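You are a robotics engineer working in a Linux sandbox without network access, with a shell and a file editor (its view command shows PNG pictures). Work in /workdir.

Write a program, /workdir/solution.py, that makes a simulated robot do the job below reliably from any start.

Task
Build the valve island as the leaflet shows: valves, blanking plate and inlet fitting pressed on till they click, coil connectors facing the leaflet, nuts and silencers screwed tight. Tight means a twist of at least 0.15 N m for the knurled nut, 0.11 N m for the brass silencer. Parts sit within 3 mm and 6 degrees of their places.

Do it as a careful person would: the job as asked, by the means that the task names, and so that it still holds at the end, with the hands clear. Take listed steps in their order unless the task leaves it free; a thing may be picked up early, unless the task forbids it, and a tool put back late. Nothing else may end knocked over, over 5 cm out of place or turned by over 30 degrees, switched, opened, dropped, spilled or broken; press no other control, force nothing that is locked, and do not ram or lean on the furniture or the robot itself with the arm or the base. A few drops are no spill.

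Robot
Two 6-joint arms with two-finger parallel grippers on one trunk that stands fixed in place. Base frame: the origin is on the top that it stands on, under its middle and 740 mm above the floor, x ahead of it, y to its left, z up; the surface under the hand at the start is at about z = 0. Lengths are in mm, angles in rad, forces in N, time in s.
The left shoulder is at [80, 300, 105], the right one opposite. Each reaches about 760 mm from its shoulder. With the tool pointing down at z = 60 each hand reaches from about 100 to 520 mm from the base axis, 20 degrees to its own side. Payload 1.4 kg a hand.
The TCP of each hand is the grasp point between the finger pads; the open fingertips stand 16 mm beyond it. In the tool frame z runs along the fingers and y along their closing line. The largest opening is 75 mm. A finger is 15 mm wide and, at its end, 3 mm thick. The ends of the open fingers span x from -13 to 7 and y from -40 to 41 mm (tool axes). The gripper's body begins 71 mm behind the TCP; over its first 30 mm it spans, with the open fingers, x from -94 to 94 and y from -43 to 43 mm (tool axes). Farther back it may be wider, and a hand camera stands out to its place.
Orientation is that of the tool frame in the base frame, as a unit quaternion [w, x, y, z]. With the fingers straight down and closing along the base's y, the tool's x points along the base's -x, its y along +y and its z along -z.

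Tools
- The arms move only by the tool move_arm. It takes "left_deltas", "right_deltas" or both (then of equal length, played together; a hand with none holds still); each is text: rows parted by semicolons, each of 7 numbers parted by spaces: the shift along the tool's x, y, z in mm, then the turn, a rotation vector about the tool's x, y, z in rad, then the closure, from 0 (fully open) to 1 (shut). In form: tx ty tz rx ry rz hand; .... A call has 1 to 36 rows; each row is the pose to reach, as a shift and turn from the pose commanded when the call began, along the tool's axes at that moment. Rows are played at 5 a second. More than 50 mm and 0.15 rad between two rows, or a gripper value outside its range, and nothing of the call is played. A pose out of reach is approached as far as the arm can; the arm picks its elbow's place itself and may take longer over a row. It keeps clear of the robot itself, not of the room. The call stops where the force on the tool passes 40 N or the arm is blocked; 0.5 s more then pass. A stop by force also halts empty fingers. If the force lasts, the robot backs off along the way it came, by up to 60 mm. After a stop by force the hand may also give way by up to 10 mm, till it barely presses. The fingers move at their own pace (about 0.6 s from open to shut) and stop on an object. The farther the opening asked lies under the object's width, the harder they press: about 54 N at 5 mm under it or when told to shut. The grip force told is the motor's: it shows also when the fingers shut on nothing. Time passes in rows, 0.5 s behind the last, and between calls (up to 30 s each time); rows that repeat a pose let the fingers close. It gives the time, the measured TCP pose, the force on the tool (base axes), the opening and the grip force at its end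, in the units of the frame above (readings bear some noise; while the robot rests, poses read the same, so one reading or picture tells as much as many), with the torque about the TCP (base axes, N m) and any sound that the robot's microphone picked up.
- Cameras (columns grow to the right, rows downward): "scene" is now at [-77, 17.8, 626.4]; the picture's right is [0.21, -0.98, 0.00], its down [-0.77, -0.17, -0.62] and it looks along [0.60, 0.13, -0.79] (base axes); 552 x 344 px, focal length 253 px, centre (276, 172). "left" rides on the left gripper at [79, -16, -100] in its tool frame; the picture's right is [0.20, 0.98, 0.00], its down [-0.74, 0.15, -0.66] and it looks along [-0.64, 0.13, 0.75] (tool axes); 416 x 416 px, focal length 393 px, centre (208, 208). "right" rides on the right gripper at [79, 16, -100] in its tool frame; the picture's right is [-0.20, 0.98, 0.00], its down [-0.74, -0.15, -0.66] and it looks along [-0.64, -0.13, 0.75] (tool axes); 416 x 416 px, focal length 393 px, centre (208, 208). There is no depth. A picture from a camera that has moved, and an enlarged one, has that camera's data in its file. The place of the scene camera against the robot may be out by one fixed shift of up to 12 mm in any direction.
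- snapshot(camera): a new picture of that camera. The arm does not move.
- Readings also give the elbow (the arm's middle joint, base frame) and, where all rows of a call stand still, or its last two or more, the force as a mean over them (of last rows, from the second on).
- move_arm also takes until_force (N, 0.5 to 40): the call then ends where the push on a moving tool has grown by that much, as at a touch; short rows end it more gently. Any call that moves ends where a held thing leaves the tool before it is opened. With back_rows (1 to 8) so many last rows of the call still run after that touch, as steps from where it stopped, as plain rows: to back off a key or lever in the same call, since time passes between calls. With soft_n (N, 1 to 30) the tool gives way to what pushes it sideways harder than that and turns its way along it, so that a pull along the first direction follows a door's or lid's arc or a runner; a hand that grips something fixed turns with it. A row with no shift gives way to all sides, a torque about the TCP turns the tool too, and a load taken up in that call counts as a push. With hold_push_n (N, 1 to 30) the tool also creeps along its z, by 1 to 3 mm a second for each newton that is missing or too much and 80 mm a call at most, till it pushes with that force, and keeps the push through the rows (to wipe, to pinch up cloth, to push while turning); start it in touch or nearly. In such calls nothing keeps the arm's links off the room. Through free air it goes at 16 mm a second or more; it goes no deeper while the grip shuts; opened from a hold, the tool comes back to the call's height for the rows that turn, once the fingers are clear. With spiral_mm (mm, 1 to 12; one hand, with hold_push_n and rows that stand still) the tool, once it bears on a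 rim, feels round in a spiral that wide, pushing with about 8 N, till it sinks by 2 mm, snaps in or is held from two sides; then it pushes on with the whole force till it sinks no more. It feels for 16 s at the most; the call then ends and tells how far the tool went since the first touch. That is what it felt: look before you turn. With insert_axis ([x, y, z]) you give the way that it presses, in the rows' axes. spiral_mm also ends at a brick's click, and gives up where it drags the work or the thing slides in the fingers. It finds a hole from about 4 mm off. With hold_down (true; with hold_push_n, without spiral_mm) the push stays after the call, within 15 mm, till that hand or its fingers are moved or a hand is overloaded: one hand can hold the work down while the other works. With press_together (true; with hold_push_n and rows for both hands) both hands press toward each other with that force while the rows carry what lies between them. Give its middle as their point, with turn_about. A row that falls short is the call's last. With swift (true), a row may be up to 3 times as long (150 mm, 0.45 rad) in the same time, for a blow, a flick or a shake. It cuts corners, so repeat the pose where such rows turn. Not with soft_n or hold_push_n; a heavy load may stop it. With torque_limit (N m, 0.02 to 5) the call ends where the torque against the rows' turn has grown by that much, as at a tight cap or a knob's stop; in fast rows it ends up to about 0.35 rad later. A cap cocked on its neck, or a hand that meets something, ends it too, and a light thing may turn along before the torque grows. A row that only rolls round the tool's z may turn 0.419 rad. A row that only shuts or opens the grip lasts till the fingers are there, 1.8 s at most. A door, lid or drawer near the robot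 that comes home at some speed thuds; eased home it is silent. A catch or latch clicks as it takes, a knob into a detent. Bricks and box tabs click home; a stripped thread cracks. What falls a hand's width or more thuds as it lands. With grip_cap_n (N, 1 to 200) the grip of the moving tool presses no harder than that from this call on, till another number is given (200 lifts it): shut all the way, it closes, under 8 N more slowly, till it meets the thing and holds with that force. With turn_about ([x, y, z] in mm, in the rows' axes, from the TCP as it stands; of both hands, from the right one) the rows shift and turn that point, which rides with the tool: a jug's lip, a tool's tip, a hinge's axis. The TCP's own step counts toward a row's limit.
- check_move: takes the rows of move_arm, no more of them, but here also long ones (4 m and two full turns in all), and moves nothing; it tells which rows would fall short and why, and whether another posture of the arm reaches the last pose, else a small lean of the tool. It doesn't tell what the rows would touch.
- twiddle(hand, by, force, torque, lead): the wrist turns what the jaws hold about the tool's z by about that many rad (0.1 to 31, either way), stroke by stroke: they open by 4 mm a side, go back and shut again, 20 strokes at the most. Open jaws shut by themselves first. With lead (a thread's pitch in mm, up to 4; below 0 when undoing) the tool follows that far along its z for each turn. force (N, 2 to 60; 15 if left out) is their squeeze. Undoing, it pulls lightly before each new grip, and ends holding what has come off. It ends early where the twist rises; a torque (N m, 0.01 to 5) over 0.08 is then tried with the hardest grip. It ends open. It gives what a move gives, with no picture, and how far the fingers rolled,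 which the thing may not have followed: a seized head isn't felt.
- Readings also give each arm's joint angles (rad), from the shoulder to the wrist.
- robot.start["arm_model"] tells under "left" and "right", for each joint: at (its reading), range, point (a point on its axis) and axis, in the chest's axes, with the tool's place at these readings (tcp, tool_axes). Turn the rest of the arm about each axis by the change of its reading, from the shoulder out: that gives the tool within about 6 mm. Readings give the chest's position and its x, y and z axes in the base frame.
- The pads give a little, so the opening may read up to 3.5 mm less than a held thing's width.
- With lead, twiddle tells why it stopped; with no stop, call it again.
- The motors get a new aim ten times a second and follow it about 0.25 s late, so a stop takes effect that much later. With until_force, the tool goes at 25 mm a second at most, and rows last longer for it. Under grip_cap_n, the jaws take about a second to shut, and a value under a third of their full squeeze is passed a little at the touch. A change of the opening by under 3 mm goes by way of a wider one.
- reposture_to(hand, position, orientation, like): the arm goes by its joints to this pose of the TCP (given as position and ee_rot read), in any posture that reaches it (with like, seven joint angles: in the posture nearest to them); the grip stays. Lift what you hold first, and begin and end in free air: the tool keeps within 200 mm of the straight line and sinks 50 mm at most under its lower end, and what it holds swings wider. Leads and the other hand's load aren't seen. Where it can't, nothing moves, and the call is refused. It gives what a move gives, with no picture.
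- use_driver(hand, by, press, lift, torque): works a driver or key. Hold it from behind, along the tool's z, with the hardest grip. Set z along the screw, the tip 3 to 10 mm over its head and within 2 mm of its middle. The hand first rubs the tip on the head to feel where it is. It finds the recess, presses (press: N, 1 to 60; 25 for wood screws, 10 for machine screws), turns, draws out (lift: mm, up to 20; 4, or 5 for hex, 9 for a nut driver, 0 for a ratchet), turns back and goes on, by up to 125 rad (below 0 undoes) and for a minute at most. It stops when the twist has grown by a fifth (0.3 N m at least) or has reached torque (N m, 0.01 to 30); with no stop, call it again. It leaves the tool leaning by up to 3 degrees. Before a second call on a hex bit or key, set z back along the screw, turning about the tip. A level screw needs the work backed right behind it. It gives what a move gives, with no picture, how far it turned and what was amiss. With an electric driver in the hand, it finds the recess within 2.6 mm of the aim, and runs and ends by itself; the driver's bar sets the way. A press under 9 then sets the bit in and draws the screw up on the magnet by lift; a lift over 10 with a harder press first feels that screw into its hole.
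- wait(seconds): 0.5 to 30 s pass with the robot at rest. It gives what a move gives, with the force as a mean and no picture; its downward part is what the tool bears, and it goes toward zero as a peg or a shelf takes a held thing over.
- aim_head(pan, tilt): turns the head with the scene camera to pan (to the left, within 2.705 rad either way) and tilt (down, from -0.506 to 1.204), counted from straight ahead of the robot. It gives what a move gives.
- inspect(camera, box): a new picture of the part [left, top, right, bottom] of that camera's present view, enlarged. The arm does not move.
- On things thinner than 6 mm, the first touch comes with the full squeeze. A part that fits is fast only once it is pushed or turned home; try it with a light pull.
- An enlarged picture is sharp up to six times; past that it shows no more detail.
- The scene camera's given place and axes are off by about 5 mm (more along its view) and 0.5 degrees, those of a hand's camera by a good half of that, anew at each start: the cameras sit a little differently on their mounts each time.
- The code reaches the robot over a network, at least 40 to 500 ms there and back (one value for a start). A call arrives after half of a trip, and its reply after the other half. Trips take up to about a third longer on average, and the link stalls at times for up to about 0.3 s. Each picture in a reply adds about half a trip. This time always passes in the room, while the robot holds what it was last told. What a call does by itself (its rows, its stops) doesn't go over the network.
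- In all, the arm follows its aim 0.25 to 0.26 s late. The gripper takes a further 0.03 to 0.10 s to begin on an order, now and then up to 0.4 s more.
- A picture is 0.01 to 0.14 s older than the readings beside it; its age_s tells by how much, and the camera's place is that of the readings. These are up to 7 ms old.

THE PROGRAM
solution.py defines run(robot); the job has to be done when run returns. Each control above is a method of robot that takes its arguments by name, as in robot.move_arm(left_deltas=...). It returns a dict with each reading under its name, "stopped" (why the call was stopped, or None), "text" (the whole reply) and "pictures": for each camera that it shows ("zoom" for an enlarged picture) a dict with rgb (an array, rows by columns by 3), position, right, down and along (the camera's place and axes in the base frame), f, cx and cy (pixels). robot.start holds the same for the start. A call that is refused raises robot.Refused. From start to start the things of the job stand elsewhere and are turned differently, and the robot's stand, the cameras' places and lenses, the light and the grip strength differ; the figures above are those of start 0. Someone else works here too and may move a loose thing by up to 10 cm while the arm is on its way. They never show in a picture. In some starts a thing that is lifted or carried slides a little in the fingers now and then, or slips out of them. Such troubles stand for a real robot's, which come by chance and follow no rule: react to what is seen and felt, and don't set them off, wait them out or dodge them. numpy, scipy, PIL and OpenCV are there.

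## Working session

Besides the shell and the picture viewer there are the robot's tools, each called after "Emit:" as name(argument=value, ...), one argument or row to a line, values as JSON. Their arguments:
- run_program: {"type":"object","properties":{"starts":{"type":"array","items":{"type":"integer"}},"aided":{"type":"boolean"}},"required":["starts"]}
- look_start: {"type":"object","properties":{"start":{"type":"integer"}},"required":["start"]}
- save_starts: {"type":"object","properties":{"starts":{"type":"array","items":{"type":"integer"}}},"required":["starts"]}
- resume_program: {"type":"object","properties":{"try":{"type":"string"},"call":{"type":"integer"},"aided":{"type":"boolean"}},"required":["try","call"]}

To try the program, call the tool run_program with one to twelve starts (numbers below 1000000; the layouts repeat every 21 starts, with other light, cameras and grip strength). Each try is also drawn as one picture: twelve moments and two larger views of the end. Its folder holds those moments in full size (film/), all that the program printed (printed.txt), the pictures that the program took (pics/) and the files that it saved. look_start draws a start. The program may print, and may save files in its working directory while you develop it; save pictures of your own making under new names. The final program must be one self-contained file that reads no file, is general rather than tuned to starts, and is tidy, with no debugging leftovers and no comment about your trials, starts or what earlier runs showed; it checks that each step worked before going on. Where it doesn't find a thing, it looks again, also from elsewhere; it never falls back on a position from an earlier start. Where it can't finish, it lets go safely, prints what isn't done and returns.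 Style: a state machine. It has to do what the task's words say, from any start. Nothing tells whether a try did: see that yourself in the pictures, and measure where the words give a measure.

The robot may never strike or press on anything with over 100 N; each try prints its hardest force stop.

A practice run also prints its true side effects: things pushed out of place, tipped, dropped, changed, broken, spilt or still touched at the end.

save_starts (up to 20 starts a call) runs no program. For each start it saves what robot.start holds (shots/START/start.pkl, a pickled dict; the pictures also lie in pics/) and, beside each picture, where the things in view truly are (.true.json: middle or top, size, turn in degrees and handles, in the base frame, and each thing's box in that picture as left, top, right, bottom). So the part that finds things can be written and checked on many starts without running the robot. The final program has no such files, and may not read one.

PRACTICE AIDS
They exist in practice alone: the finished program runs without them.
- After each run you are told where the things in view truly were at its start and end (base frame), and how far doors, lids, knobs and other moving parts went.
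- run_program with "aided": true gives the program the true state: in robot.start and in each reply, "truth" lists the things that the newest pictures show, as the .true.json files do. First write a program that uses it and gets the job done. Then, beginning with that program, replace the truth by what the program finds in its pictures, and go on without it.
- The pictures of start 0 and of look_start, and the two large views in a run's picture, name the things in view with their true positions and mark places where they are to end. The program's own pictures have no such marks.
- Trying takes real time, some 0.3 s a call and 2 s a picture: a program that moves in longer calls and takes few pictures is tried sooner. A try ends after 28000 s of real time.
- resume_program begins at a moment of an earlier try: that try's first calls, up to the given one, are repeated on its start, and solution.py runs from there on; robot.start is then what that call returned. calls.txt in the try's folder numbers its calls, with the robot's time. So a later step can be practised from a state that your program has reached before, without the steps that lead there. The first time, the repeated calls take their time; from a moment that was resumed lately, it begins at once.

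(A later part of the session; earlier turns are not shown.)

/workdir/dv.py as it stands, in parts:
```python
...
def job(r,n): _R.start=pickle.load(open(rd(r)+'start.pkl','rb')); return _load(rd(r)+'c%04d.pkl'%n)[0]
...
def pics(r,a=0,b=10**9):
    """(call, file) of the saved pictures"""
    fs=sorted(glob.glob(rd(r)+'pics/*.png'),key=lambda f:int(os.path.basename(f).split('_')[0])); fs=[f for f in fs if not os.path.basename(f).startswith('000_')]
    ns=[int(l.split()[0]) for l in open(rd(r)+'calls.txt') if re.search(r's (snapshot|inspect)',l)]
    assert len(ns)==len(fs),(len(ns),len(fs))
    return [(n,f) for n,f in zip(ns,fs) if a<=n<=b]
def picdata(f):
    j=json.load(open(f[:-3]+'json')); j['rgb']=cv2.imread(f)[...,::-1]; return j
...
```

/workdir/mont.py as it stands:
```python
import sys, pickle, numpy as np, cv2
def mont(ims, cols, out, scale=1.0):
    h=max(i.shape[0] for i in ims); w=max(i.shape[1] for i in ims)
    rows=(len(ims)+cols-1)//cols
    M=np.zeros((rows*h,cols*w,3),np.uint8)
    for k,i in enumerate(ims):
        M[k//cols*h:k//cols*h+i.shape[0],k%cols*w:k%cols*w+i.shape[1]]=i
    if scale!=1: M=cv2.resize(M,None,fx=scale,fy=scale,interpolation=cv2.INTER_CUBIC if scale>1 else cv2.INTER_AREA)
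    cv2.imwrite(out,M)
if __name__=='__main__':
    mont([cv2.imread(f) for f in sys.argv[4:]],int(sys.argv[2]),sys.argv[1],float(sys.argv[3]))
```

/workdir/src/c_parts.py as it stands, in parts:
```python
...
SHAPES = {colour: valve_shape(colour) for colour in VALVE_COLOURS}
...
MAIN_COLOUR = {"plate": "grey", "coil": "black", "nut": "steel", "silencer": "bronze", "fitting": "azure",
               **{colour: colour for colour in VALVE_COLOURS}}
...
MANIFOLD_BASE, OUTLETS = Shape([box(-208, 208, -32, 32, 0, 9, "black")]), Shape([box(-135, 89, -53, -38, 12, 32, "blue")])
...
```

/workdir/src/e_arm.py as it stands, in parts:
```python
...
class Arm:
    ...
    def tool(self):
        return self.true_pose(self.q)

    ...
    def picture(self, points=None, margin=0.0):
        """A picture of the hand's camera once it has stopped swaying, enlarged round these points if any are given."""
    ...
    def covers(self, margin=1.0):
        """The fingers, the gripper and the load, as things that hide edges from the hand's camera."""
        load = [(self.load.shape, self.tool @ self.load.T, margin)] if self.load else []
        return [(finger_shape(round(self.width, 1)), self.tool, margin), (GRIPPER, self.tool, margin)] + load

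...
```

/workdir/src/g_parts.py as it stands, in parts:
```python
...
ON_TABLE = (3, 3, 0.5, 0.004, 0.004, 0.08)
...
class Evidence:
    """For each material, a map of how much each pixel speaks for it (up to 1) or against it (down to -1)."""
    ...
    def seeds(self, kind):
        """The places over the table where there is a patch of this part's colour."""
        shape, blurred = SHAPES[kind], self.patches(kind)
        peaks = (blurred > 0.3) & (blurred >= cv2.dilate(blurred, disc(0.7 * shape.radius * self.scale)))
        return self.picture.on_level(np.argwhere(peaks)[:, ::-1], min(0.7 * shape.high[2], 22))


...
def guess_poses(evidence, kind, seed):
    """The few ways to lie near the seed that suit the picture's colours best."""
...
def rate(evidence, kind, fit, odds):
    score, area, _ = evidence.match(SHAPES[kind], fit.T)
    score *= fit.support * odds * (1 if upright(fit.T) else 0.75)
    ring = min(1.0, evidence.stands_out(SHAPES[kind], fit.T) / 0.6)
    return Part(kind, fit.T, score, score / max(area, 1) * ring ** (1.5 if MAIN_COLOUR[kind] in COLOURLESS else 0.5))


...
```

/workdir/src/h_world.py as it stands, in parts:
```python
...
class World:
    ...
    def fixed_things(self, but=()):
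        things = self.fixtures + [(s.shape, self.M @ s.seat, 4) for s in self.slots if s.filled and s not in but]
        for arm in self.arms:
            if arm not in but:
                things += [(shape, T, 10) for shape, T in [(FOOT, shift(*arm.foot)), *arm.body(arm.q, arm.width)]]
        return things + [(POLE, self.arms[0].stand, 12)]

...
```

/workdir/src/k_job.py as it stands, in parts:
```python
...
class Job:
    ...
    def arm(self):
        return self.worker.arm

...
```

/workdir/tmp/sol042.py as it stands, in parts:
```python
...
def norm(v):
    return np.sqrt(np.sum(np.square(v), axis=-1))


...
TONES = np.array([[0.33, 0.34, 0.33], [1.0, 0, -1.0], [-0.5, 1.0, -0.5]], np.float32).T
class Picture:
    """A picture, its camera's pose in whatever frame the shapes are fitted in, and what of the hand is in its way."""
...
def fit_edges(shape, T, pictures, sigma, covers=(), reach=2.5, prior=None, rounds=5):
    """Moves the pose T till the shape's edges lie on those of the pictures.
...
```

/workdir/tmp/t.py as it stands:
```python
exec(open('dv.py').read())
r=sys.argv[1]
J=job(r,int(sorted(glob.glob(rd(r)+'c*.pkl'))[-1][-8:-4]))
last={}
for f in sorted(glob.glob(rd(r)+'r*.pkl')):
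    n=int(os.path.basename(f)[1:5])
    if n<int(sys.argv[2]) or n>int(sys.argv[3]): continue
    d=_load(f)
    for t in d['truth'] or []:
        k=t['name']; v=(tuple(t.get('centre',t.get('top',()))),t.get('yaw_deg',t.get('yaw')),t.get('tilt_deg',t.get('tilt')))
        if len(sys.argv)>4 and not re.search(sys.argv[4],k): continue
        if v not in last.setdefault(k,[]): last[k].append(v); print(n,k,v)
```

View /workdir/tmp/a.png

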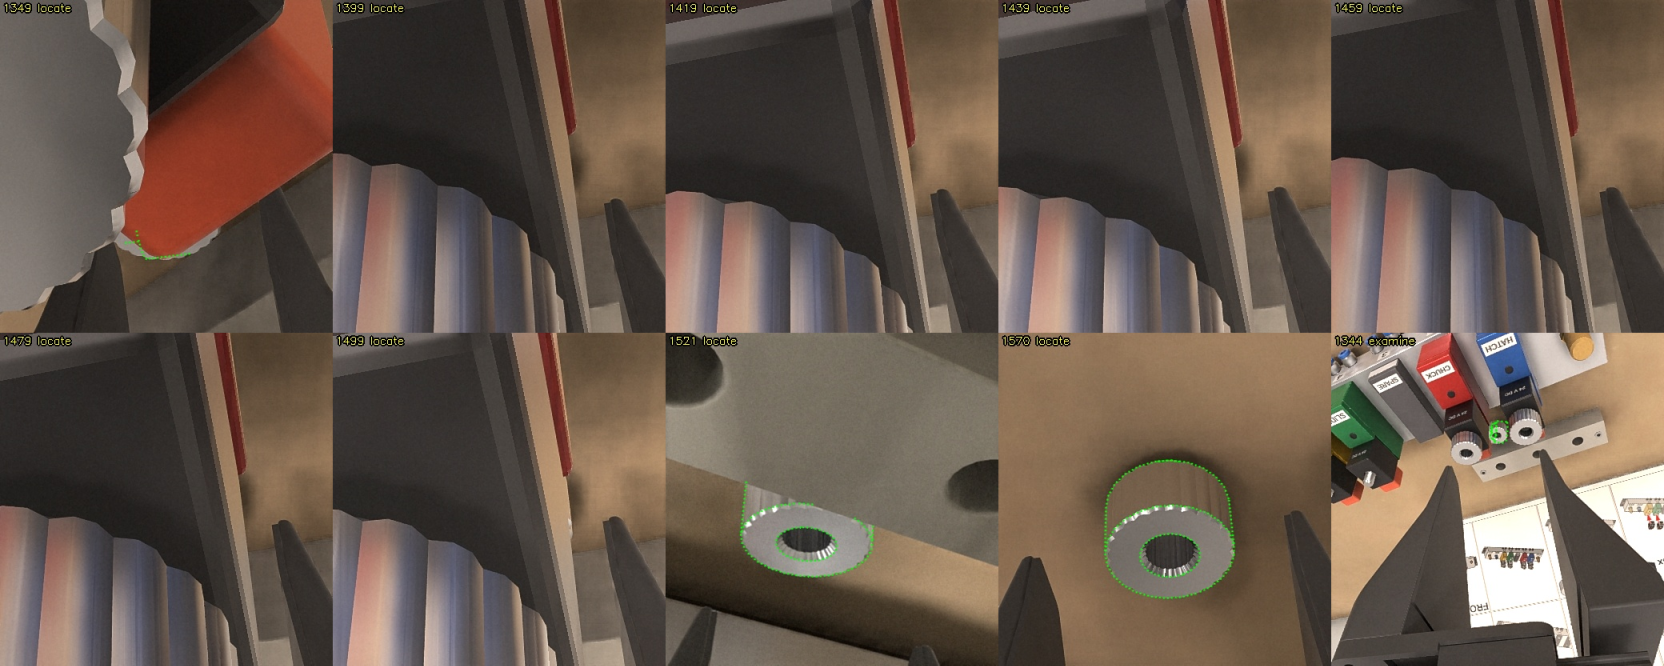

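```bash
cd /workdir; grep -n "def hides" -A14 src/b_shapes.py; grep -n "rim" src/b_shapes.py; cat dall; ./lf 045_start142 1225 1275 '^(sight|swaying)' | cut -c1-170 | head -70
```

```text
44:    def hides(self, points, eye, grow):
45-        """Which points this body, grown on all sides, hides from the eye."""
46-        hidden = np.zeros(len(points), bool)
47-        rays = points - eye
48-        near = norm(np.cross(unit(rays), self.centre - eye)) < self.radius + 2 * max(grow, 0)
49-        if near.any():
50-            room = self.planes[:, 3] + grow - self.planes[:, :3] @ eye
51-            pace = rays[near] @ self.planes[:, :3].T
52-            t = room / np.where(np.abs(pace) < 1e-9, 1e-9, pace)
53-            enter = np.where(pace <= -1e-9, t, 0).max(1)
54-            hidden[near] = enter < np.where(pace > -1e-9, t, 1).min(1).clip(None, 1)
55-        return hidden
56-
57-
58-def rectangle(x0, x1, y0, y1, z):
--
112:    def hides(self, points, eye, grow):
113-        hidden = np.zeros(len(points), bool)
114-        if (norm(np.cross(unit(points - eye), self.centre - eye)) < self.radius + 2 * max(grow, 0)).any():
115-            for solid in self.solids:
116-                hidden |= solid.hides(points, eye, grow)
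117-        return hidden
118-
119-
120-class Outline:
121-    """Lines through rows of points that are in sight from anywhere; it is fitted like a shape."""
122-
123-    def __init__(self, lines):
124-        self.edges = np.array([(a, b, (0, 0, 0)) for line in lines for a, b in zip(line, line[1:])], float)
125-
126-    def seen_edges(self, eye):
--
129:    def hides(self, points, eye, grow):
130-        return np.zeros(len(points), bool)
131-
132-
133-def gap(things, others, most=30.0):
134-    """The least distance between two lists of (shape, pose), as far as it is under most."""
135-    for (a, A, *_), (b, B, *_) in itertools.product(things, others):
136-        between = A[:3, :3] @ a.centre + A[:3, 3] - B[:3, :3] @ b.centre - B[:3, 3]
137-        if between @ between < (a.radius + b.radius + most) ** 2:
138-            D = inv(B) @ A
139-            for shape, points in ((b, apply(D, a.rim)), (a, (b.rim - D[:3, 3]) @ D[:3, :3])):
140-                points = points[((points > shape.low - max(most, 0)) & (points < shape.high + max(most, 0))).all(1)]
141-                if len(points):
142-                    most = min(most, shape.distance(points).min())
143-    return most
93:    def rim(self):
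139:            for shape, points in ((b, apply(D, a.rim)), (a, (b.rim - D[:3, 3]) @ D[:3, :3])):
#!/bin/bash
cd /workdir; printf "%s\n" ${@:-$(seq 0 19)} | xargs -P2 -I{} bash -c "timeout ${TO:-100} ./py dry.py {} 2>&1 | tail -n 4 || echo {} timeout" | sort -n | cut -c1-330
== 1228 t2194 PEER coil on the yellow valve;peer (coil) [434.3 397.0 0.0] [-190.0 40.0 0.0]
 1233 t2203 PEER coil on the yellow valve;peer (coil) [597.4 220.6 0.0] [-180.0 280.0 0.0]
 1236 t2210 PEER coil on the yellow valve;peer (coil) [341.3 828.1 0.0] [-430.0 -330.0 0.0]
 1239 t2217 PEER coil on the yellow valve;peer (coil) [696.6 164.3 0.0] [-210.0 390.0 0.0]
 1242 t2226 PEER coil on the yellow valve;peer (coil) [61.2 -219.2 0.0] [510.0 210.0 0.0]
 1245 t2234 PEER coil on the yellow valve;peer (coil) [67.1 212.1 0.0] [200.0 -90.0 0.0]
 1248 t2240 PEER coil on the yellow valve;peer (coil) [59.7 360.6 0.0] [100.0 -200.0 0.0]
 1251 t2250 PEER coil on the yellow valve;peer (coil) [40.4 -381.9 0.0] [640.0 310.0 0.0]
 1255 t2263 PEER coil on the yellow valve;TROUBLE no coil is to be found
 1255 t2263 RECOVER coil on the yellow valve
 1257 t2267 CHOOSE coil on the yellow valve
 1257 t2267 SEARCH coil on the yellow valve;
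```

```bash
cd /workdir; ./lf 045_start142 0 1420 '^(sight|swaying)' | grep -E "PEER|SEARCH|TROUBLE|examine coil|hemmed" | cut -c1-150 | head -90
```

```text
 63 t98 SEARCH 
 99 t154 PEER ;peer (coil) [109.2 353.7 0.0] [70.0 -160.0 0.0]
 102 t161 PEER ;peer (coil) [257.0 629.8 0.0] [-230.0 -250.0 0.0]
 105 t168 PEER ;peer (coil) [67.1 240.4 0.0] [180.0 -110.0 0.0]
 108 t177 PEER ;peer (coil) [561.8 312.4 0.0] [-220.0 190.0 0.0]
 111 t186 PEER ;peer (coil) [207.8 495.4 0.0] [-100.0 -190.0 0.0]
 114 t193 PEER ;peer (coil) [710.7 192.6 0.0] [-240.0 380.0 0.0]
 117 t200 PEER ;peer (coil) [82.6 -311.1 0.0] [560.0 290.0 0.0]
 120 t219 PEER ;peer (coil) [335.1 509.8 0.0] [-200.0 -110.0 0.0]
 123 t232 PEER ;peer (coil) [434.3 397.0 0.0] [-190.0 40.0 0.0]
 126 t237 PEER ;peer (coil) [440.2 870.7 0.0] [-530.0 -290.0 0.0]
 129 t245 PEER 
 129 t245 CHOOSE ;hemmed in nut [-17.4 332.5 7.7]
 132 t255 CHOOSE silencer;hemmed in green [458.8 386.7 32.9]
 135 t268 CHOOSE silencer;hemmed in green [458.9 386.9 33.1]
 236 t476 FETCH silencer;fetch left silencer tilt 10.04 width 16 34 9.00 True;locate 0.94 [-1.9 -1.3 3.0 0.7 0.0 -9.4];locate 0.98 [-0.8 1.2 -0.3 0 0 
 253 t504 INSERT silencer;sight 0.98 342 [0.1 0.6 -0.1 0.3 -0.3 -0.1];load astray 0.51;load 0.55 [2.5 -2.2 3.3 5.4 -10.0 -19.5] 14.50;island 0.98 345 
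 407 t738 FETCH silencer;fetch left silencer tilt 30.02 width 16 34 9.00 False;locate 0.81 [-1.6 -1.6 3.8 -1.0 0.1 -0.9];TROUBLE the fingers did not c
 434 t786 FETCH silencer;fetch left silencer tilt 9.00 width 16 34 9.00 False;locate 0.87 [1.6 -1.2 0 -0.8 0.4 -1.3];TROUBLE the fingers did not close
 477 t872 FETCH silencer;fetch left silencer tilt -50.49 width 16 34 2.70 True;locate 0.84 [-2.4 1.8 2.8 1.2 0.2 1.7];locate 0.91 [-0.4 0.7 0.5 0.3 -0
 507 t922 FETCH silencer;fetch left silencer tilt 18.21 width 16 34 9.00 False;locate 0.82 [0.3 -0.8 -1.1 0.9 0.6 0.6];TROUBLE the fingers did not clo
 930 t1674 EXAMINE coil on the blue valve;examine coil ((0.87 [-0.5 2.8 -0.2 0 0 0.0]))
 969 t1744 EXAMINE coil on the red valve;examine coil ((0.75 [-0.8 -7.3 0.4 0 0.0 1.0]))
 1012 t1813 EXAMINE coil on the green valve;examine coil ((0.81 [-4.9 -12.2 0.3 0.1 0.1 -0.7]))
 1041 t1867 EXAMINE coil on the green valve;examine coil ((0.81 [2.0 0.2 0.3 -0.1 0 1.2]))
 1075 t1922 SEARCH coil on the yellow valve
 1158 t2034 PEER coil on the yellow valve;peer (coil) [82.6 -296.9 0.0] [550.0 280.0 0.0]
 1161 t2047 PEER coil on the yellow valve;peer (coil) [67.0 268.7 0.0] [160.0 -130.0 0.0]
 1164 t2054 PEER coil on the yellow valve;peer (coil) [116.2 374.9 0.0] [50.0 -170.0 0.0]
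 1167 t2062 PEER coil on the yellow valve;peer (coil) [696.5 192.6 0.0] [-230.0 370.0 0.0]
 1170 t2070 PEER coil on the yellow valve;peer (coil) [285.3 615.8 0.0] [-240.0 -220.0 0.0]
 1173 t2076 PEER coil on the yellow valve;peer (coil) [125.3 -410.0 0.0] [600.0 390.0 0.0]
 1197 t2116 PEER coil on the yellow valve;peer (coil) [125.3 -410.0 0.0] [600.0 390.0 0.0]
 1201 t2138 PEER coil on the yellow valve;peer (coil) [54.1 -212.2 0.0] [510.0 200.0 0.0]
 1204 t2146 PEER coil on the yellow valve;peer (coil) [781.3 235.2 0.0] [-320.0 400.0 0.0]
 1209 t2158 PEER coil on the yellow valve;peer (coil) [33.3 -374.8 0.0] [640.0 300.0 0.0]
 1212 t2165 PEER coil on the yellow valve;peer (coil) [67.1 226.3 0.0] [190.0 -100.0 0.0];  !1213 left hand would fall short: row 5 (row 5: the arm wo
 1220 t2174 PEER coil on the yellow valve;peer (coil) [52.6 353.5 0.0] [110.0 -200.0 0.0]
 1223 t2183 PEER coil on the yellow valve;peer (coil) [386.3 -147.6 0.0] [230.0 390.0 0.0]
 1228 t2194 PEER coil on the yellow valve;peer (coil) [434.3 397.0 0.0] [-190.0 40.0 0.0]
 1233 t2203 PEER coil on the yellow valve;peer (coil) [597.4 220.6 0.0] [-180.0 280.0 0.0]
 1236 t2210 PEER coil on the yellow valve;peer (coil) [341.3 828.1 0.0] [-430.0 -330.0 0.0]
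 1239 t2217 PEER coil on the yellow valve;peer (coil) [696.6 164.3 0.0] [-210.0 390.0 0.0]
 1242 t2226 PEER coil on the yellow valve;peer (coil) [61.2 -219.2 0.0] [510.0 210.0 0.0]
 1245 t2234 PEER coil on the yellow valve;peer (coil) [67.1 212.1 0.0] [200.0 -90.0 0.0]
 1248 t2240 PEER coil on the yellow valve;peer (coil) [59.7 360.6 0.0] [100.0 -200.0 0.0]
 1251 t2250 PEER coil on the yellow valve;peer (coil) [40.4 -381.9 0.0] [640.0 310.0 0.0]
 1255 t2263 PEER coil on the yellow valve;TROUBLE no coil is to be found
 1257 t2267 SEARCH coil on the yellow valve
 1338 t2376 PEER coil on the yellow valve;peer (coil) [194.5 184.2 40.0] [130.0 20.0 40.0];sight 0.88 447 [2.2 -1.1 0.1 0.8 0.9 0];sight 0.93 336 [-2.
 1351 t2405 PEER coil on the yellow valve;peer (coil) [293.2 283.5 40.0] [-10.0 20.0 40.0];sight 0.84 762 [-0.2 -0.4 0 0.1 -0.2 0];sight 0.86 773 [-1.
 1363 t2429 PEER coil on the yellow valve;peer (coil) [75.5 -289.9 0.0] [550.0 270.0 0.0];sight 0.00 0 [-15.0 3.3 0.0 0.0 0.0 6.0];sight 0.00 0 [-13.8
 1375 t2458 PEER coil on the yellow valve;peer (coil) [67.0 254.6 0.0] [170.0 -120.0 0.0];sight 0.99 116 [1.4 -0.6 0.9 0.6 0.5 -0.3];sight 0.81 74 [-1
 1388 t2488 PEER coil on the yellow valve;peer (coil) [116.2 360.8 0.0] [60.0 -160.0 0.0];sight 0.00 0 [0.8 1.3 0.0 0.0 0 6.0];sight 0.72 116 [1.3 5.1
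 1412 t2543 PEER coil on the yellow valve
```

```bash
cd /workdir; d=$(ls -d */045_start142 2>/dev/null || ls -d 045_start142); echo $d; ls $d | grep -E "o(0100|0101|0102|116[3-7]|138[89]|139.)_" | head -20; ./lf 045_start142 1385 1440 '^(sight|swaying)' | cut -c1-600 | head
```

```text
runs/045_start142
o0102_peer.jpg
o1164_peer.jpg
o1167_peer.jpg
o1388_sight.jpg
o1388_stray0.jpg
o1388_stray1.jpg
o1388_stray2.jpg
o1391_peer.jpg
o1394_sight.jpg
o1397_sight.jpg
== 1388 t2488 PEER coil on the yellow valve;peer (coil) [116.2 360.8 0.0] [60.0 -160.0 0.0];sight 0.00 0 [0.8 1.3 0.0 0.0 0 6.0];sight 0.72 116 [1.3 5.1 -5.2 -2.2 -1.1 -0.9];sight 0.00 0 [-1.0 -0.5 0.0 0 0 6.0];stray coil 130 ((0.82 [145.2 335.5 11.5] 0.78));sight 0.95 213 [1.1 -0.5 -0.1 0.0 -0.1 0.3];sight 0.87 448 [-1.9 0.2 -0.8 -0.6 -0.9 0.4];sight 0.88 166 [-3.2 -2.3 4.0 1.4 -1.7 0.0];stray coil 25 ((0.76 [144.8 335.9 12.0] 178.57))
 1412 t2543 PEER coil on the yellow valve
 1412 t2543 CHOOSE coil on the yellow valve
 1412 t2543 FETCH coil on the yellow valve;fetch left coil tilt 28.61 width 44 62 9.00 False;  !1413 left hand would fall short: row 9, 10, 11, 12, 13, 14 (row 9: the arm would meet the robot's
 1413 t2543 CHOOSE coil on the yellow valve
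 1413 t2543 PUSH coil on the yellow valve;locate 0.75 [0.7 1.4 0.3 0.3 -0.1 -0.4];push coil 24.00 [23.2 -4.2 139.1 66.9 -2.1 -44.9] [-20.2 134.5 0.0] True;touch [-10.4 -5.5 1.0];pushed along [-17.8 130.5 1.1]
 1424 t2600 CHOOSE coil on the yellow valve
 1424 t2600 EXAMINE coil on the yellow valve;sight 0.00 0 [2.1 1.4 0.0 0.0 0.0 6.0];sight 0.00 0 [1.6 0.4 0.0 0.0 0 6.0];sight 0.00 0 [-0.9 -0.7 0.0 0.0 0 6.0];stray coil 25 ((0.67 [129.9 465.1 14.2] 178.69))
 1437 t2620 CHOOSE coil on the yellow valve
 1437 t2620 FETCH coil on the yellow valve;fetch left coil tilt 30.86 width 24 42 9.00 False;locate 0.78 [0.2 1.2 -2.2 0 0.4 0.0];locate 0.69 [0.1 -0.2 -0.3 0.1 0.2 0.0];load 0.70 [1.1 0.7 0.3 0.3 -0.4 -0.6] 23.30;
```

```bash
cd /workdir; d=runs/045_start142; python3 mont.py tmp/a.png 3 1.2 $d/o0102_peer.jpg $d/o1167_peer.jpg $d/o1391_peer.jpg; cat src/g_parts.py | sed -n 1,215p
```

```text
# ----------------------------------------------------------------------------------------------------------
# Finding the loose parts
# ----------------------------------------------------------------------------------------------------------

# Each material's tones against the table's: in full light, in shade, and their spread. Chrome mirrors any.
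MATERIALS = {
    "table": ((0.12, 0, 0), (-0.6, 0.02, 0), (0.12, 0.05, 0.03)),
    "white": ((0.45, -0.33, -0.03), (0.9, -0.35, -0.03), (0.18, 0.06, 0.03)),
    "steel": ((0.1, -0.37, -0.035), (-0.25, -0.1, -0.01), (0.28, 0.06, 0.03)),
    "grey": ((-0.3, -0.35, -0.05), (-0.8, -0.15, -0.03), (0.15, 0.06, 0.03)),
    "black": ((-0.8, -0.3, -0.04), (-1.5, 0.05, 0), (0.22, 0.13, 0.045)),
    "blue": ((-0.25, -1.25, -0.07), (-1.05, -0.7, -0.11), (0.25, 0.15, 0.06)),
    "azure": ((0.2, -1.15, 0), (-0.7, -1.0, -0.09), (0.2, 0.15, 0.06)),
    "green": ((-0.4, -0.58, 0.48), (-1.15, -0.2, 0.33), (0.25, 0.13, 0.1)),
    "red": ((-0.45, 0.7, -0.47), (-1.2, 0.9, -0.4), (0.25, 0.18, 0.07)),
    "orange": ((-0.1, 0.6, -0.24), (-0.9, 0.65, -0.17), (0.2, 0.15, 0.05)),
    "yellow": ((-0.15, 0.75, 0.32), (-0.85, 1.1, 0.38), (0.25, 0.2, 0.08)),
    "bronze": ((0.15, 0.28, 0.08), (-0.8, 0.4, 0.09), (0.2, 0.07, 0.03)),
    "brass": ((-0.2, 0.5, 0.15), (-0.9, 0.9, 0.24), (0.3, 0.18, 0.06)),
}
COLOURLESS = ("white", "steel", "grey", "black")

# From these qualities on, a find may be a part, is one, and plainly lies flat on the table.
DOUBTFUL, CERTAIN, PLAIN = 0.1, 0.22, 0.42

# From these qualities on, a find on or against other things is worth a closer look, and is a part.
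STRAY_LIKELY, STRAY_FOUND = 0.3, 0.55

# How far a part that rests on the table may be shifted and turned from a guess.
ON_TABLE = (3, 3, 0.5, 0.004, 0.004, 0.08)


def table_colour(picture, M):
    """The table's colour to this camera, taken from beside the manifold."""
    pixels = plane_pixels(picture, M, np.arange(-220, 221, 6), np.r_[-130:-70:4, 65:100:4]).reshape(-1, 2)
    colours = sample(picture.rgb, pixels[None, picture.shows(pixels)])[0] + 1.0
    colours = colours[colours[:, 0] > 0.6 * np.percentile(colours[:, 0], 80)]
    return np.median(colours, 0).astype(np.float32)


def fill(canvas, pixels, value):
    cv2.fillConvexPoly(canvas, cv2.convexHull((pixels.clip(-2e4, 2e4) * 16).astype(np.int32)), value, shift=4)


def window(image, corner, shape):
    return cv2.warpAffine(image, np.c_[np.eye(2), -corner], tuple(shape[::-1]), flags=cv2.INTER_NEAREST)


def disc(radius):
    return cv2.getStructuringElement(cv2.MORPH_ELLIPSE, (2 * int(radius) + 1,) * 2)


class Evidence:
    """For each material, a map of how much each pixel speaks for it (up to 1) or against it (down to -1)."""

    def __init__(self, picture, table, centre, known):
        self.full, self.known = picture, known
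        self.picture = picture = picture.reduced(min(1.0, 0.8 / picture.scale(centre)))
        self.scale = picture.scale(centre)
        ratio = picture.rgb / table
        tones = np.log(ratio + 0.05) @ TONES
        bare = (np.abs(tones[..., 1:]) < [0.12, 0.06]).all(-1, keepdims=True) * ratio[..., 1:2] ** 2 + np.float32(1e-5)
        around = (2 * int(45 * self.scale) + 1,) * 2
        ratio = ratio * cv2.blur(bare, around)[..., None] / cv2.blur((ratio - 1) * (bare - 1e-5) + bare, around)
        tones = np.log((ratio + 0.12) / 1.12) @ TONES
        likely = {}
        for name, (light, shade, spread) in MATERIALS.items():
            x, way = ((tones - light) / spread).astype(np.float32), np.float32(np.subtract(shade, light) / spread)
            x -= np.clip(x @ way / (way @ way), 0, 1)[..., None] * way
            likely[name] = (1 + np.sum(x * x, -1) / 5) ** -3
        likely["steel"] = np.maximum(likely["steel"], 0.8 * likely["white"])
        best = np.max(list(likely.values()), 0) + 0.02
        table = likely.pop("table") / best
        self.for_, self.table = {name: p / best for name, p in likely.items()}, table
        self.for_["chrome"] = np.maximum(self.for_["steel"], 0.3 * (1 - table))
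        self.covered, self.maps = np.zeros(table.shape, bool), {}
        self.discount_known()

    def discount_known(self):
        """Strikes out the known things, and what is too wide for a part."""
        for shape, T, margin in self.known:
            self.explain(shape, T, margin)
        wide = cv2.morphologyEx(np.uint8((self.table < 0.5) & ~self.covered), cv2.MORPH_OPEN, disc(32 * self.scale))
        self.strike(cv2.dilate(wide, disc(3 * self.scale)) > 0, COLOURLESS)

    def strike(self, mask, names):
        self.covered |= mask
        self.maps = {}
        for name in names:
            self.for_[name][mask] = 0

    def explain(self, shape, T, margin):
        """Takes away what a known thing accounts for."""
        for colour in {s.colour for s in shape.solids}:
            mask = np.zeros(self.table.shape, np.uint8)
            for solid in shape.solids:
                corners = apply(T, solid.corners)
                if solid.colour == colour and ((corners - self.picture.eye) @ self.picture.camera[:3, 2]).max() > 30:
                    fill(mask, self.picture.project(corners), 1)
            if mask.any():
                names = self.for_ if colour == "any" else (*COLOURLESS, colour or "black")
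                self.strike(cv2.dilate(mask, disc(margin * self.scale + 0.5)) > 0, names)

    def __getitem__(self, name):
        if name not in self.maps:
            strange = (1 - np.maximum(self.for_[name], self.table)) * ~self.covered
            self.maps[name] = self.for_[name] - (name != "chrome") * (self.table + 0.3 * strange)
        return self.maps[name]

    def paint(self, shape, T):
        """The shape's materials, a small canvas with their numbers from 1 on, and its corner in the picture."""
        eye, k = apply(inv(T), self.picture.eye), shape.stack_axis
        patches = [(s.corners, s.colour) for s in sorted(shape.solids, key=lambda s: -abs(eye[k] - s.centre[k]))]
        patches = [(self.picture.project(apply(T, ring)), name) for ring, name in patches + shape.seen_marks(eye)]
        pixels, names = np.vstack([p for p, _ in patches]), sorted({name for _, name in patches})
        corner = np.floor(pixels.min(0))
        canvas = np.zeros((pixels.max(0) - corner + 2).clip(1, 400).astype(int)[::-1], np.uint8)
        for patch, name in patches:
            fill(canvas, patch - corner - 0.4 * unit(patch - patch.mean(0)), names.index(name) + 1)
        return names, canvas, corner

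    def slid(self, shape, T, n):
        """A shape's scores in mm2 as it is slid in the picture by up to n pixels, and its area."""
        names, canvas, corner = self.paint(shape, T)
        scores = sum(cv2.matchTemplate(window(self[name], corner - n, np.add(canvas.shape, 2 * n)),
                                       np.float32(canvas == i + 1), cv2.TM_CCORR) for i, name in enumerate(names))
        return scores / self.scale ** 2, np.count_nonzero(canvas) / self.scale ** 2

    def match(self, shape, T, span=0.0):
        """Slides a shape over the table by up to span mm. Gives its best score, its area and its pose there."""
        n, middle = int(span * self.scale), apply(T, shape.centre)
        scores, area = self.slid(shape, T, n)
        moved = self.picture.on_level(self.picture.project(middle) + cv2.minMaxLoc(scores)[3] - n, middle[2]) - middle
        return scores.max(), area, shift(*moved) @ T

    def stands_out(self, shape, T):
        """From 0 to 1, how far the shape is ringed by bare table."""
        (_, canvas, corner), n = self.paint(shape, T), int(5 * self.scale) + 2
        inside = np.pad(np.uint8(canvas > 0), n)
        ring = cv2.dilate(inside, disc(n)) > cv2.dilate(inside, disc(n / 2))
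        return float(window(self.table, corner - n, ring.shape)[ring].mean()) if ring.any() else 0.0

    def denies(self, shape, T):
        """Whether the picture shows bare table where the shape should be."""
        _, canvas, corner = self.paint(shape, T)
        return canvas.any() and window(self.table, corner, canvas.shape)[canvas > 0].mean() > 0.75

    def patches(self, kind):
        """How much of this part's colour there is round each pixel."""
        return cv2.GaussianBlur(self[MAIN_COLOUR[kind]].clip(0), (0, 0), 0.25 * SHAPES[kind].radius * self.scale)

    def seeds(self, kind):
        """The places over the table where there is a patch of this part's colour."""
        shape, blurred = SHAPES[kind], self.patches(kind)
        peaks = (blurred > 0.3) & (blurred >= cv2.dilate(blurred, disc(0.7 * shape.radius * self.scale)))
        return self.picture.on_level(np.argwhere(peaks)[:, ::-1], min(0.7 * shape.high[2], 22))


class Novelty(Evidence):
    """Evidence for a part that may lie in front of known things: where these show, they count like the table."""

    def discount_known(self):
        picture, names, patches = self.picture, ["table", "any", *self.for_], []
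        for shape, T, _ in self.known:
            rings = [(s.corners, s.colour) for s in shape.solids] + shape.seen_marks(apply(inv(T), picture.eye))
            patches += [(apply(T, ring), name if name and shape not in (EASEL, OUTLETS) else "any") for ring, name in rings]
        canvas = np.zeros(self.table.shape, np.uint8)
        for ring, name in sorted(patches, key=lambda p: (round(p[0][:, 2].max(), 1), -norm(p[0].mean(0) - picture.eye))):
            if ((ring - picture.eye) @ picture.camera[:3, 2]).max() > 30:
                fill(canvas, picture.project(ring), names.index(name))
        expected = {name: cv2.dilate(np.uint8(canvas == i), disc(2 * self.scale + 0.5)) for i, name in enumerate(names)}
        self.strike(expected["any"] > 0, self.for_)
        self.table = np.max([self.table * ~self.covered] + [p * expected[name] for name, p in self.for_.items()], 0)
        self.for_ = {name: np.maximum(p, 0.3 * (1 - self.table) * ~self.covered) if name in COLOURLESS else p
                     for name, p in self.for_.items()}


class Part:
    """A loose part as it was last seen: the area in mm2 that spoke for it, and how well it fitted, from 0 to 1."""

    checked = spaced = stray = False

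    def __init__(self, kind, T, score, quality):
        self.kind, self.shape, self.T, self.score, self.quality = kind, SHAPES[kind], T, score, quality

    @property
    def middle(self):
        return apply(self.T, self.shape.centre)

    @property
    def merit(self):
        return self.score * self.quality

    def confirm(self, close_up, covers):
        """A find that shows little of its colour counts all the same if an enlarged picture shows its edges."""
        fit = fit_edges(self.shape, self.T, [close_up], ON_TABLE, covers, reach=3, rounds=6)
        trace("confirm", self.kind, self.quality, self.middle, fit.support, fit.count)
        show("confirm", close_up, [(self.shape, fit.T)], covers)
        if fit.support * min(1, fit.count / 90) > 0.7:
            self.T, self.quality = fit.T, PLAIN

    def flip(self, twin):
        """Takes the part to lie another way round on the same spot."""
        T = self.T @ twin
        self.T = shift(z=lowest([(self.shape, self.T)]) - lowest([(self.shape, T)])) @ T

    def turn_like(self, former):
        """Of the ways round that look the same, takes the one in which the part lay before."""
        axes = slice(1 if self.kind == "plate" else 2, 3)
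        for twin in twins(self.kind)[1:]:
            if np.diag(inv(former.T) @ self.T @ twin)[axes].min() > 0.7:
                self.flip(twin)
```

View /workdir/tmp/a.png

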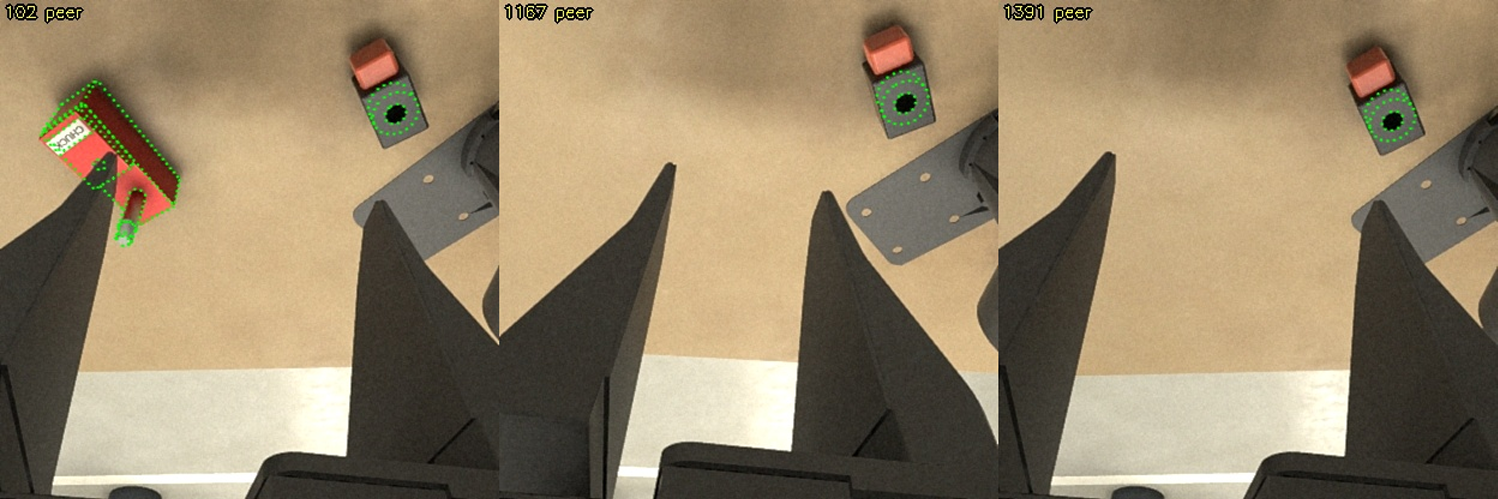

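```bash
cd /workdir; sed -n 215,351p src/g_parts.py; cat dv.py; ls runs/045_start142/pics | grep -E "^(099|10[0-3])_"; ls runs/045_start142 | grep -E "^c00(9|10)|^c010"; ./py tmp/t.py 045_start142 1400 1700 coil | cut -c1-160 | tail -12
```

```text
    def overlaps(self, other):
        return norm(self.middle - other.middle) < 14 or gap([(self.shape, self.T)], [(other.shape, other.T)], 0) < -3


def telltale(kind, T, picture, covers):
    """How plainly a close-up shows a nut's collar, a plate's label or holes, or the lettering high on a coil's back."""
    shape = SHAPES[kind]
    if kind == "nut":
        return slide_scores(COLLAR, T, picture, 0.1, 0.3, [*covers, (shape, T, -0.5)])[0].max()
    if kind == "plate":
        eye = apply(inv(T), picture.eye)
        rings = [[*ring, ring[0]] for ring, _ in shape.seen_marks(eye) if abs(unit(eye - ring[0])[2]) > 0.25]
        return slide_scores(Outline(rings), T, picture, 0.4, 0.3, covers)[0].max() if rings else 0.0
    back = T @ pose(rx(math.pi / 2), (0, -22, 17.8))
    line = sample(picture.tones[..., 0], plane_pixels(picture, back, np.arange(-7, 7, 0.4), np.arange(-1.2, 1.3, 0.4)))
    return np.median(np.abs(np.diff(line)).max(0)) * (unit(apply(inv(back), picture.eye))[2] > 0.3)


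def turned_twin(kind, fit, picture, covers):
    """The turn from a fitted pose to the way round that a close-up shows, or None if it shows no other way."""
    if len(twins(kind)) == 1 or fit.count < 80:
        return None
    this_way, *other_ways = (telltale(kind, fit.T @ twin, picture, covers) for twin in twins(kind))
    trace("way up", this_way, *other_ways, fit.count)
    return twins(kind)[1 + np.argmax(other_ways)] if max(other_ways) > max(0.2 + 0.25 * this_way, this_way) else None


def guess_poses(evidence, kind, seed):
    """The few ways to lie near the seed that suit the picture's colours best."""
    shape, guesses = SHAPES[kind], []
    for rest in rest_poses(kind):
        yaws = [0] if kind in ROUND and abs(rest[2, 2]) > 0.9 else np.arange(12) * 30 * DEG
        guesses += [evidence.match(shape, pose(rz(yaw), seed * [1, 1, 0]) @ rest, 8 + 0.5 * shape.radius) for yaw in yaws]
    guesses.sort(key=lambda g: -g[0])
    poses = []
    for score, area, T in [g for g in guesses if upright(g[2])][:3] + [g for g in guesses if not upright(g[2])][:8]:
        if score > 0.12 * area and score > (0.5 if upright(T) else 0.75) * guesses[0][0]:
            for step in (0,) if kind in ROUND and abs(T[2, 2]) > 0.9 else (10, 4):
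                turned = [about(rz(a * DEG), apply(T, shape.centre)) @ T for a in {-step, 0, step}]
                T = max((evidence.match(shape, U, 5) for U in turned), key=lambda g: g[0])[2]
            if all(norm(offset(T, other)[3:]) > 15 * DEG for other in poses):
                poses.append(T)
    return poses


def upright(T):
    return T[2, 2] > 0.95


def rate(evidence, kind, fit, odds):
    score, area, _ = evidence.match(SHAPES[kind], fit.T)
    score *= fit.support * odds * (1 if upright(fit.T) else 0.75)
    ring = min(1.0, evidence.stands_out(SHAPES[kind], fit.T) / 0.6)
    return Part(kind, fit.T, score, score / max(area, 1) * ring ** (1.5 if MAIN_COLOUR[kind] in COLOURLESS else 0.5))


def find_parts(evidence, kinds, centre, radius, expected):
    """The parts of these kinds that lie on the table and reach to within a radius of the centre.

    A part is more likely to lie as it is expected to than in any other way.
    """
    guesses, found = [(p.kind, evidence.match(p.shape, p.T, 14)[2], 1.2) for p in expected], []
    for kind in kinds:
        for seed in evidence.seeds(kind):
            if norm((seed - centre)[:2]) < radius + SHAPES[kind].radius:
                guesses += [(kind, T, 1) for T in guess_poses(evidence, kind, seed)]
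    candidates = [(kind, fit_edges(SHAPES[kind], T, [evidence.full], ON_TABLE, evidence.known, reach=3, rounds=4), odds)
                  for kind, T, odds in guesses]
    while True:
        parts = [rate(evidence, *candidate) for candidate in candidates]
        parts = [p for p in parts if p.quality > DOUBTFUL and not any(p.overlaps(other) for other in found)]
        if not parts:
            return found
        found.append(max(parts, key=lambda p: p.score))
        evidence.explain(found[-1].shape, found[-1].T, 2)


def match_views(views, shape, T, span):
    """Shifts a shape by up to span mm to where its colours and edges suit several pictures best. Gives score and pose."""
    middle, total = apply(T, shape.centre), 0
    steps = np.mgrid[(slice(-span, span, (int(span) | 1) * 1j + 2j),) * 3].reshape(3, -1).T
    steps = steps[norm(steps) <= span]
    for view in views:
        edges = slide_scores(shape, T, view.picture, span, 1)[0]
        colours, area = view.slid(shape, T, len(edges) // 2)
        slides = view.picture.project(middle + steps) - view.picture.project(middle)
        total = total + sample(edges + 0.5 * colours / max(area, 1), slides[None] + len(edges) // 2)[0]
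    return total.max() / len(views), shift(*steps[total.argmax()]) @ T


def guess_stray(views, kind, seed):
    """The few poses near the seed, of all the ways that a part can be turned, that suit the pictures best."""
    shape, guesses = SHAPES[kind], []
    ups = [up for up in itertools.product((-1, 1e-6, 1), repeat=3) if norm(up) > 0.5]
    for up in ry(np.linspace(1e-6, math.pi - 1e-6, 7))[..., 2] if kind in ROUND else unit(np.array(ups)):
        for yaw in range(0, 1 if kind in ROUND and abs(up[2]) > 0.99 else 360, 15 if np.abs(up).max() > 0.99 else 30):
            R = rz(yaw * DEG) @ align(up, UP)
            guesses.append(match_views(views, shape, pose(R, seed - R @ shape.centre), 10 + 0.3 * shape.radius))
    guesses = sorted(guesses, key=lambda guess: -guess[0])[:10]
    for step, axis in itertools.product((12, 6), np.eye(3)):
        guesses = [max(guess, *(match_views(views, shape, about(rot(axis * a * DEG), apply(guess[1], shape.centre)) @ guess[1], 4)
                                for a in (-step, step)), key=lambda guess: guess[0]) for guess in guesses]
    return guesses


def stray_seeds(views, kind, centre, span, fixed):
    """The places on or by the table and the fixed things at which several pictures show something new of a part's colour."""
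    radius = SHAPES[kind].radius
    points = centre * [1, 1, 0] + np.mgrid[-span:span + 1:5, -span:span + 1:5, 8:140:5].reshape(3, -1, 27).transpose(1, 2, 0)
    pixels = [view.picture.project(points) for view in views]
    colour = np.sort([sample(view.patches(kind), p) * view.picture.shows(p) for view, p in zip(views, pixels)], 0)
    worth = (colour[-2] + colour.mean(0)) / 2
    worth, points = worth[worth > 0.1], points[worth > 0.1]
    room = np.min([points[:, 2]] + [other.distance(apply(inv(T), points)) for other, T, _ in fixed], 0)
    worth[(room < 3) | (room > 0.7 * radius + 5)] = 0
    while worth.any():
        seed = points[worth.argmax()]
        worth[norm(points - seed) < radius + 8] = 0
        yield seed


def find_strays(views, kind, centre, fixed, span):
    """What may be a part that lies in any way on or against other things, from pictures of several sides; the best first."""
    shape, covers, pictures = SHAPES[kind], [(other, T, -0.3) for other, T, _ in fixed], [view.full for view in views]
    seeds, found = itertools.islice(stray_seeds(views, kind, centre, span, fixed), int(2 + span / shape.radius / 2)), []
    guesses = sorted((guess for seed in seeds for guess in guess_stray(views, kind, seed)), key=lambda guess: -guess[0])
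    for (_, T), twin in itertools.product(guesses[:12], twins(kind)):
        T = fit_edges(shape, T @ twin, pictures, [5, 5, 5, 0.15, 0.15, 0.15], covers, reach=4, rounds=7).T
        fits = [fit_edges(shape, T, [picture], [1, 1, 1, 0.01, 0.01, 0.01], covers, 2, rounds=3) for picture in pictures]
        support = sum(f.support * f.count for f in fits) / (sum(f.count for f in fits) + 15)
        room = min(gap([(shape, T)], fixed, 12), lowest([(shape, T)]))
        found.append(Part(kind, T, support * views[0].match(shape, T)[1], support - 0.03 * max(abs(room) - 3, 0)))
    found.sort(key=lambda part: -part.quality)
    return [part for i, part in enumerate(found) if not any(map(part.overlaps, found[:i]))]


"""offline access to the records of dev runs"""
import os; os.environ['OPENBLAS_NUM_THREADS']='1'
import glob
for _f in sorted(glob.glob('/workdir/src/*.py'))+['/workdir/devtail.py']: exec(compile(open(_f).read(),_f,'exec'))
np.set_printoptions(precision=2,suppress=True,linewidth=200)
from mont import mont
def trace(*a): print(*map(_fmt,a))
def show(*a): pass
class _R: Refused=KeyError
_S['robot']=_R
def rd(r): return sorted(glob.glob('/workdir/runs/*'+r))[-1]+'/'
def job(r,n): _R.start=pickle.load(open(rd(r)+'start.pkl','rb')); return _load(rd(r)+'c%04d.pkl'%n)[0]
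def recf(fn):
    d=_load(fn); d['pic']=Picture({'rgb':cv2.imdecode(d['png'],1),'f':d['f'],'cx':d['middle'][0]+.5,'cy':d['middle'][1]+.5},d['camera']); return d
def rec(r,n): return recf(glob.glob(rd(r)+'r%04d_*'%n)[0])
def overlay(pic,items,covers=(),k=1,gain=1.2):
    im=cv2.resize((pic.rgb[...,::-1]*gain).clip(0,255).astype('u1'),None,fx=k,fy=k,interpolation=cv2.INTER_CUBIC)
    for it in items:
        pts,_=edge_points(it[0],it[1],pic,covers)
        for u in pic.project(apply(it[1],pts)):
            u=(u+.5)*k-.5
            cv2.circle(im,(int(u[0]*16),int(u[1]*16)),10,it[2] if len(it)>2 else (0,255,0),-1,cv2.LINE_AA,4)
    return im
def label(im,t):
    cv2.putText(im,str(t),(3,14),0,.45,(0,0,0),3); cv2.putText(im,str(t),(3,14),0,.45,(0,255,255),1); return im
import json
def pics(r,a=0,b=10**9):
    """(call, file) of the saved pictures"""
    fs=sorted(glob.glob(rd(r)+'pics/*.png'),key=lambda f:int(os.path.basename(f).split('_')[0])); fs=[f for f in fs if not os.path.basename(f).startswith('000_')]
    ns=[int(l.split()[0]) for l in open(rd(r)+'calls.txt') if re.search(r's (snapshot|inspect)',l)]
    assert len(ns)==len(fs),(len(ns),len(fs))
    return [(n,f) for n,f in zip(ns,fs) if a<=n<=b]
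def picdata(f):
    j=json.load(open(f[:-3]+'json')); j['rgb']=cv2.imread(f)[...,::-1]; return j
def pp(d):
    p=Picture({'rgb':cv2.imdecode(d['png'],1),'f':d['f'],'cx':d['middle'][0]+.5,'cy':d['middle'][1]+.5},d['camera']); p.covers=d['covers']; return p
def grid(ims,cols,k=1,fn='tmp/a.png'):
    ims=[cv2.resize(i,None,fx=k,fy=k,interpolation=cv2.INTER_AREA) for i in ims]; ims+=[ims[0]*0]*(-len(ims)%cols)
    cv2.imwrite(fn,np.vstack([np.hstack(ims[i:i+cols]) for i in range(0,len(ims),cols)]))
099_zoom.json
099_zoom.png
101_scene.json
101_scene.png
102_zoom.json
102_zoom.png
103_zoom.json
103_zoom.png
c0010.pkl
c0099.pkl
c0102.pkl
c0105.pkl
c0108.pkl
1452 solenoid coil ((133.0, 465.0, 58.0), -103.0, 0)
1456 solenoid coil ((171.0, 574.0, 37.0), -121.0, 79)
1465 solenoid coil ((169.0, 574.0, 22.0), -121.0, 90)
1487 solenoid coil ((170.0, 575.0, 68.0), -121.0, 90)
1491 solenoid coil ((247.0, 670.0, 27.0), 57.0, 1)
1499 solenoid coil ((241.0, 671.0, 14.0), 49.0, 0)
1542 solenoid coil ((240.0, 670.0, 49.0), 49.0, 1)
1546 solenoid coil ((245.0, 222.0, 132.0), -134.0, 1)
1554 solenoid coil ((243.0, 223.0, 126.0), -135.0, 4)
1564 solenoid coil ((246.0, 223.0, 82.0), -134.0, 1)
1617 solenoid coil ((374.0, 353.0, 82.0), -135.0, 0)
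1683 solenoid coil ((374.0, 353.0, 82.0), -136.0, 0)
```

```bash
cd /workdir; cat > tmp/c1.py <<'E'
exec(open("dv.py").read())
r='045_start142'
J=job(r,102); w=J.world; arm=J.arm
(n,f),=pics(r,100,102)[:1]
print(n,f)
pic=Picture(picdata(f), arm.tool@arm.mount)
centre=np.array([109.2,353.7,0])
known = w.fixed_things([arm]) + [(OUTLETS, w.M, 2)] + arm.covers(2)
ev=Evidence(pic,arm.table,centre,known)
print('table',arm.table, pic.rgb[100,250], pic.rgb[108,338], pic.rgb[55,312])
for px in ((108,338),(85,315),(55,312),(300,40)):
    ratio=pic.rgb[px]/pic.rgb[100,270]
    print(px,np.log((ratio+.12)/1.12)@TONES)
c=[p for p in w.loose if norm(p.middle-[145,335,12])<30]
print([(p.kind,p.quality,p.score) for p in c])
k=ev.picture.rgb.shape[0]/416
y,x=int(108*k),int(338*k)
print({n:round(float(m[y,x]),2) for n,m in ev.for_.items()})
print(ev.seeds('coil'))
for T in guess_poses(ev,'coil',np.array([145,335,12.])):
    fit=fit_edges(SHAPES['coil'],T,[ev.full],ON_TABLE,ev.known,reach=3,rounds=4); p=rate(ev,'coil',fit,1); print(fit.support,p.score,p.quality,p.T[2,2])
print(MAIN_COLOUR)
E
./py tmp/c1.py; grep -n "coil" src/c_parts.py
```

```text
102 /workdir/runs/045_start142/pics/118_left.png
table [119. 100.  73.] [161 140 104] [85 86 80] [191 113  92]
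(108, 338) [-0.38 -0.33 -0.02]
(85, 315) [-0.28 -0.29 -0.04]
(55, 312) [-0.02  0.25 -0.2 ]
(300, 40) [-0.8  -0.16 -0.05]
[('nut', np.float64(0.21590340392372373), np.float64(166.90101623535153))]
{'white': 0.01, 'steel': 0.54, 'grey': 0.98, 'black': 0.19, 'blue': 0.01, 'azure': 0.01, 'green': 0.01, 'red': 0.0, 'orange': 0.0, 'yellow': 0.0, 'bronze': 0.0, 'brass': 0.0, 'chrome': 0.54}
[[ 86.66 312.07  19.6 ]
 [-33.32 373.79  19.6 ]]
0.8651685393258427 409.1799184177698 0.2348656033967468 0.9999999633193728
0.8888888888888888 316.23528798421216 0.1816791600627431 -0.9999999596252903
{'plate': 'grey', 'coil': 'black', 'nut': 'steel', 'silencer': 'bronze', 'fitting': 'azure', 'blue': 'blue', 'red': 'red', 'green': 'green', 'yellow': 'yellow'}
36:SHAPES["coil"] = Shape([box(-12, 12, -22, 10, 0, 28, "black", 1), box(-8.5, 8.5, 10, 22, 4, 24, "orange", 1.5)],
45:MAIN_COLOUR = {"plate": "grey", "coil": "black", "nut": "steel", "silencer": "bronze", "fitting": "azure",
47:COUNTS = {kind: {"coil": 4, "nut": 4, "silencer": 2}.get(kind, 1) for kind in SHAPES}
48:WEIGHTS = {"plate": 0.7, "coil": 0.7, "silencer": 0.4, "fitting": 0.2, "nut": 0.2, **dict.fromkeys(VALVE_COLOURS, 1.3)}
72:    axes = {"plate": (0, 1, 2), "coil": (1,), "nut": (0,)}.get(kind, ())
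```

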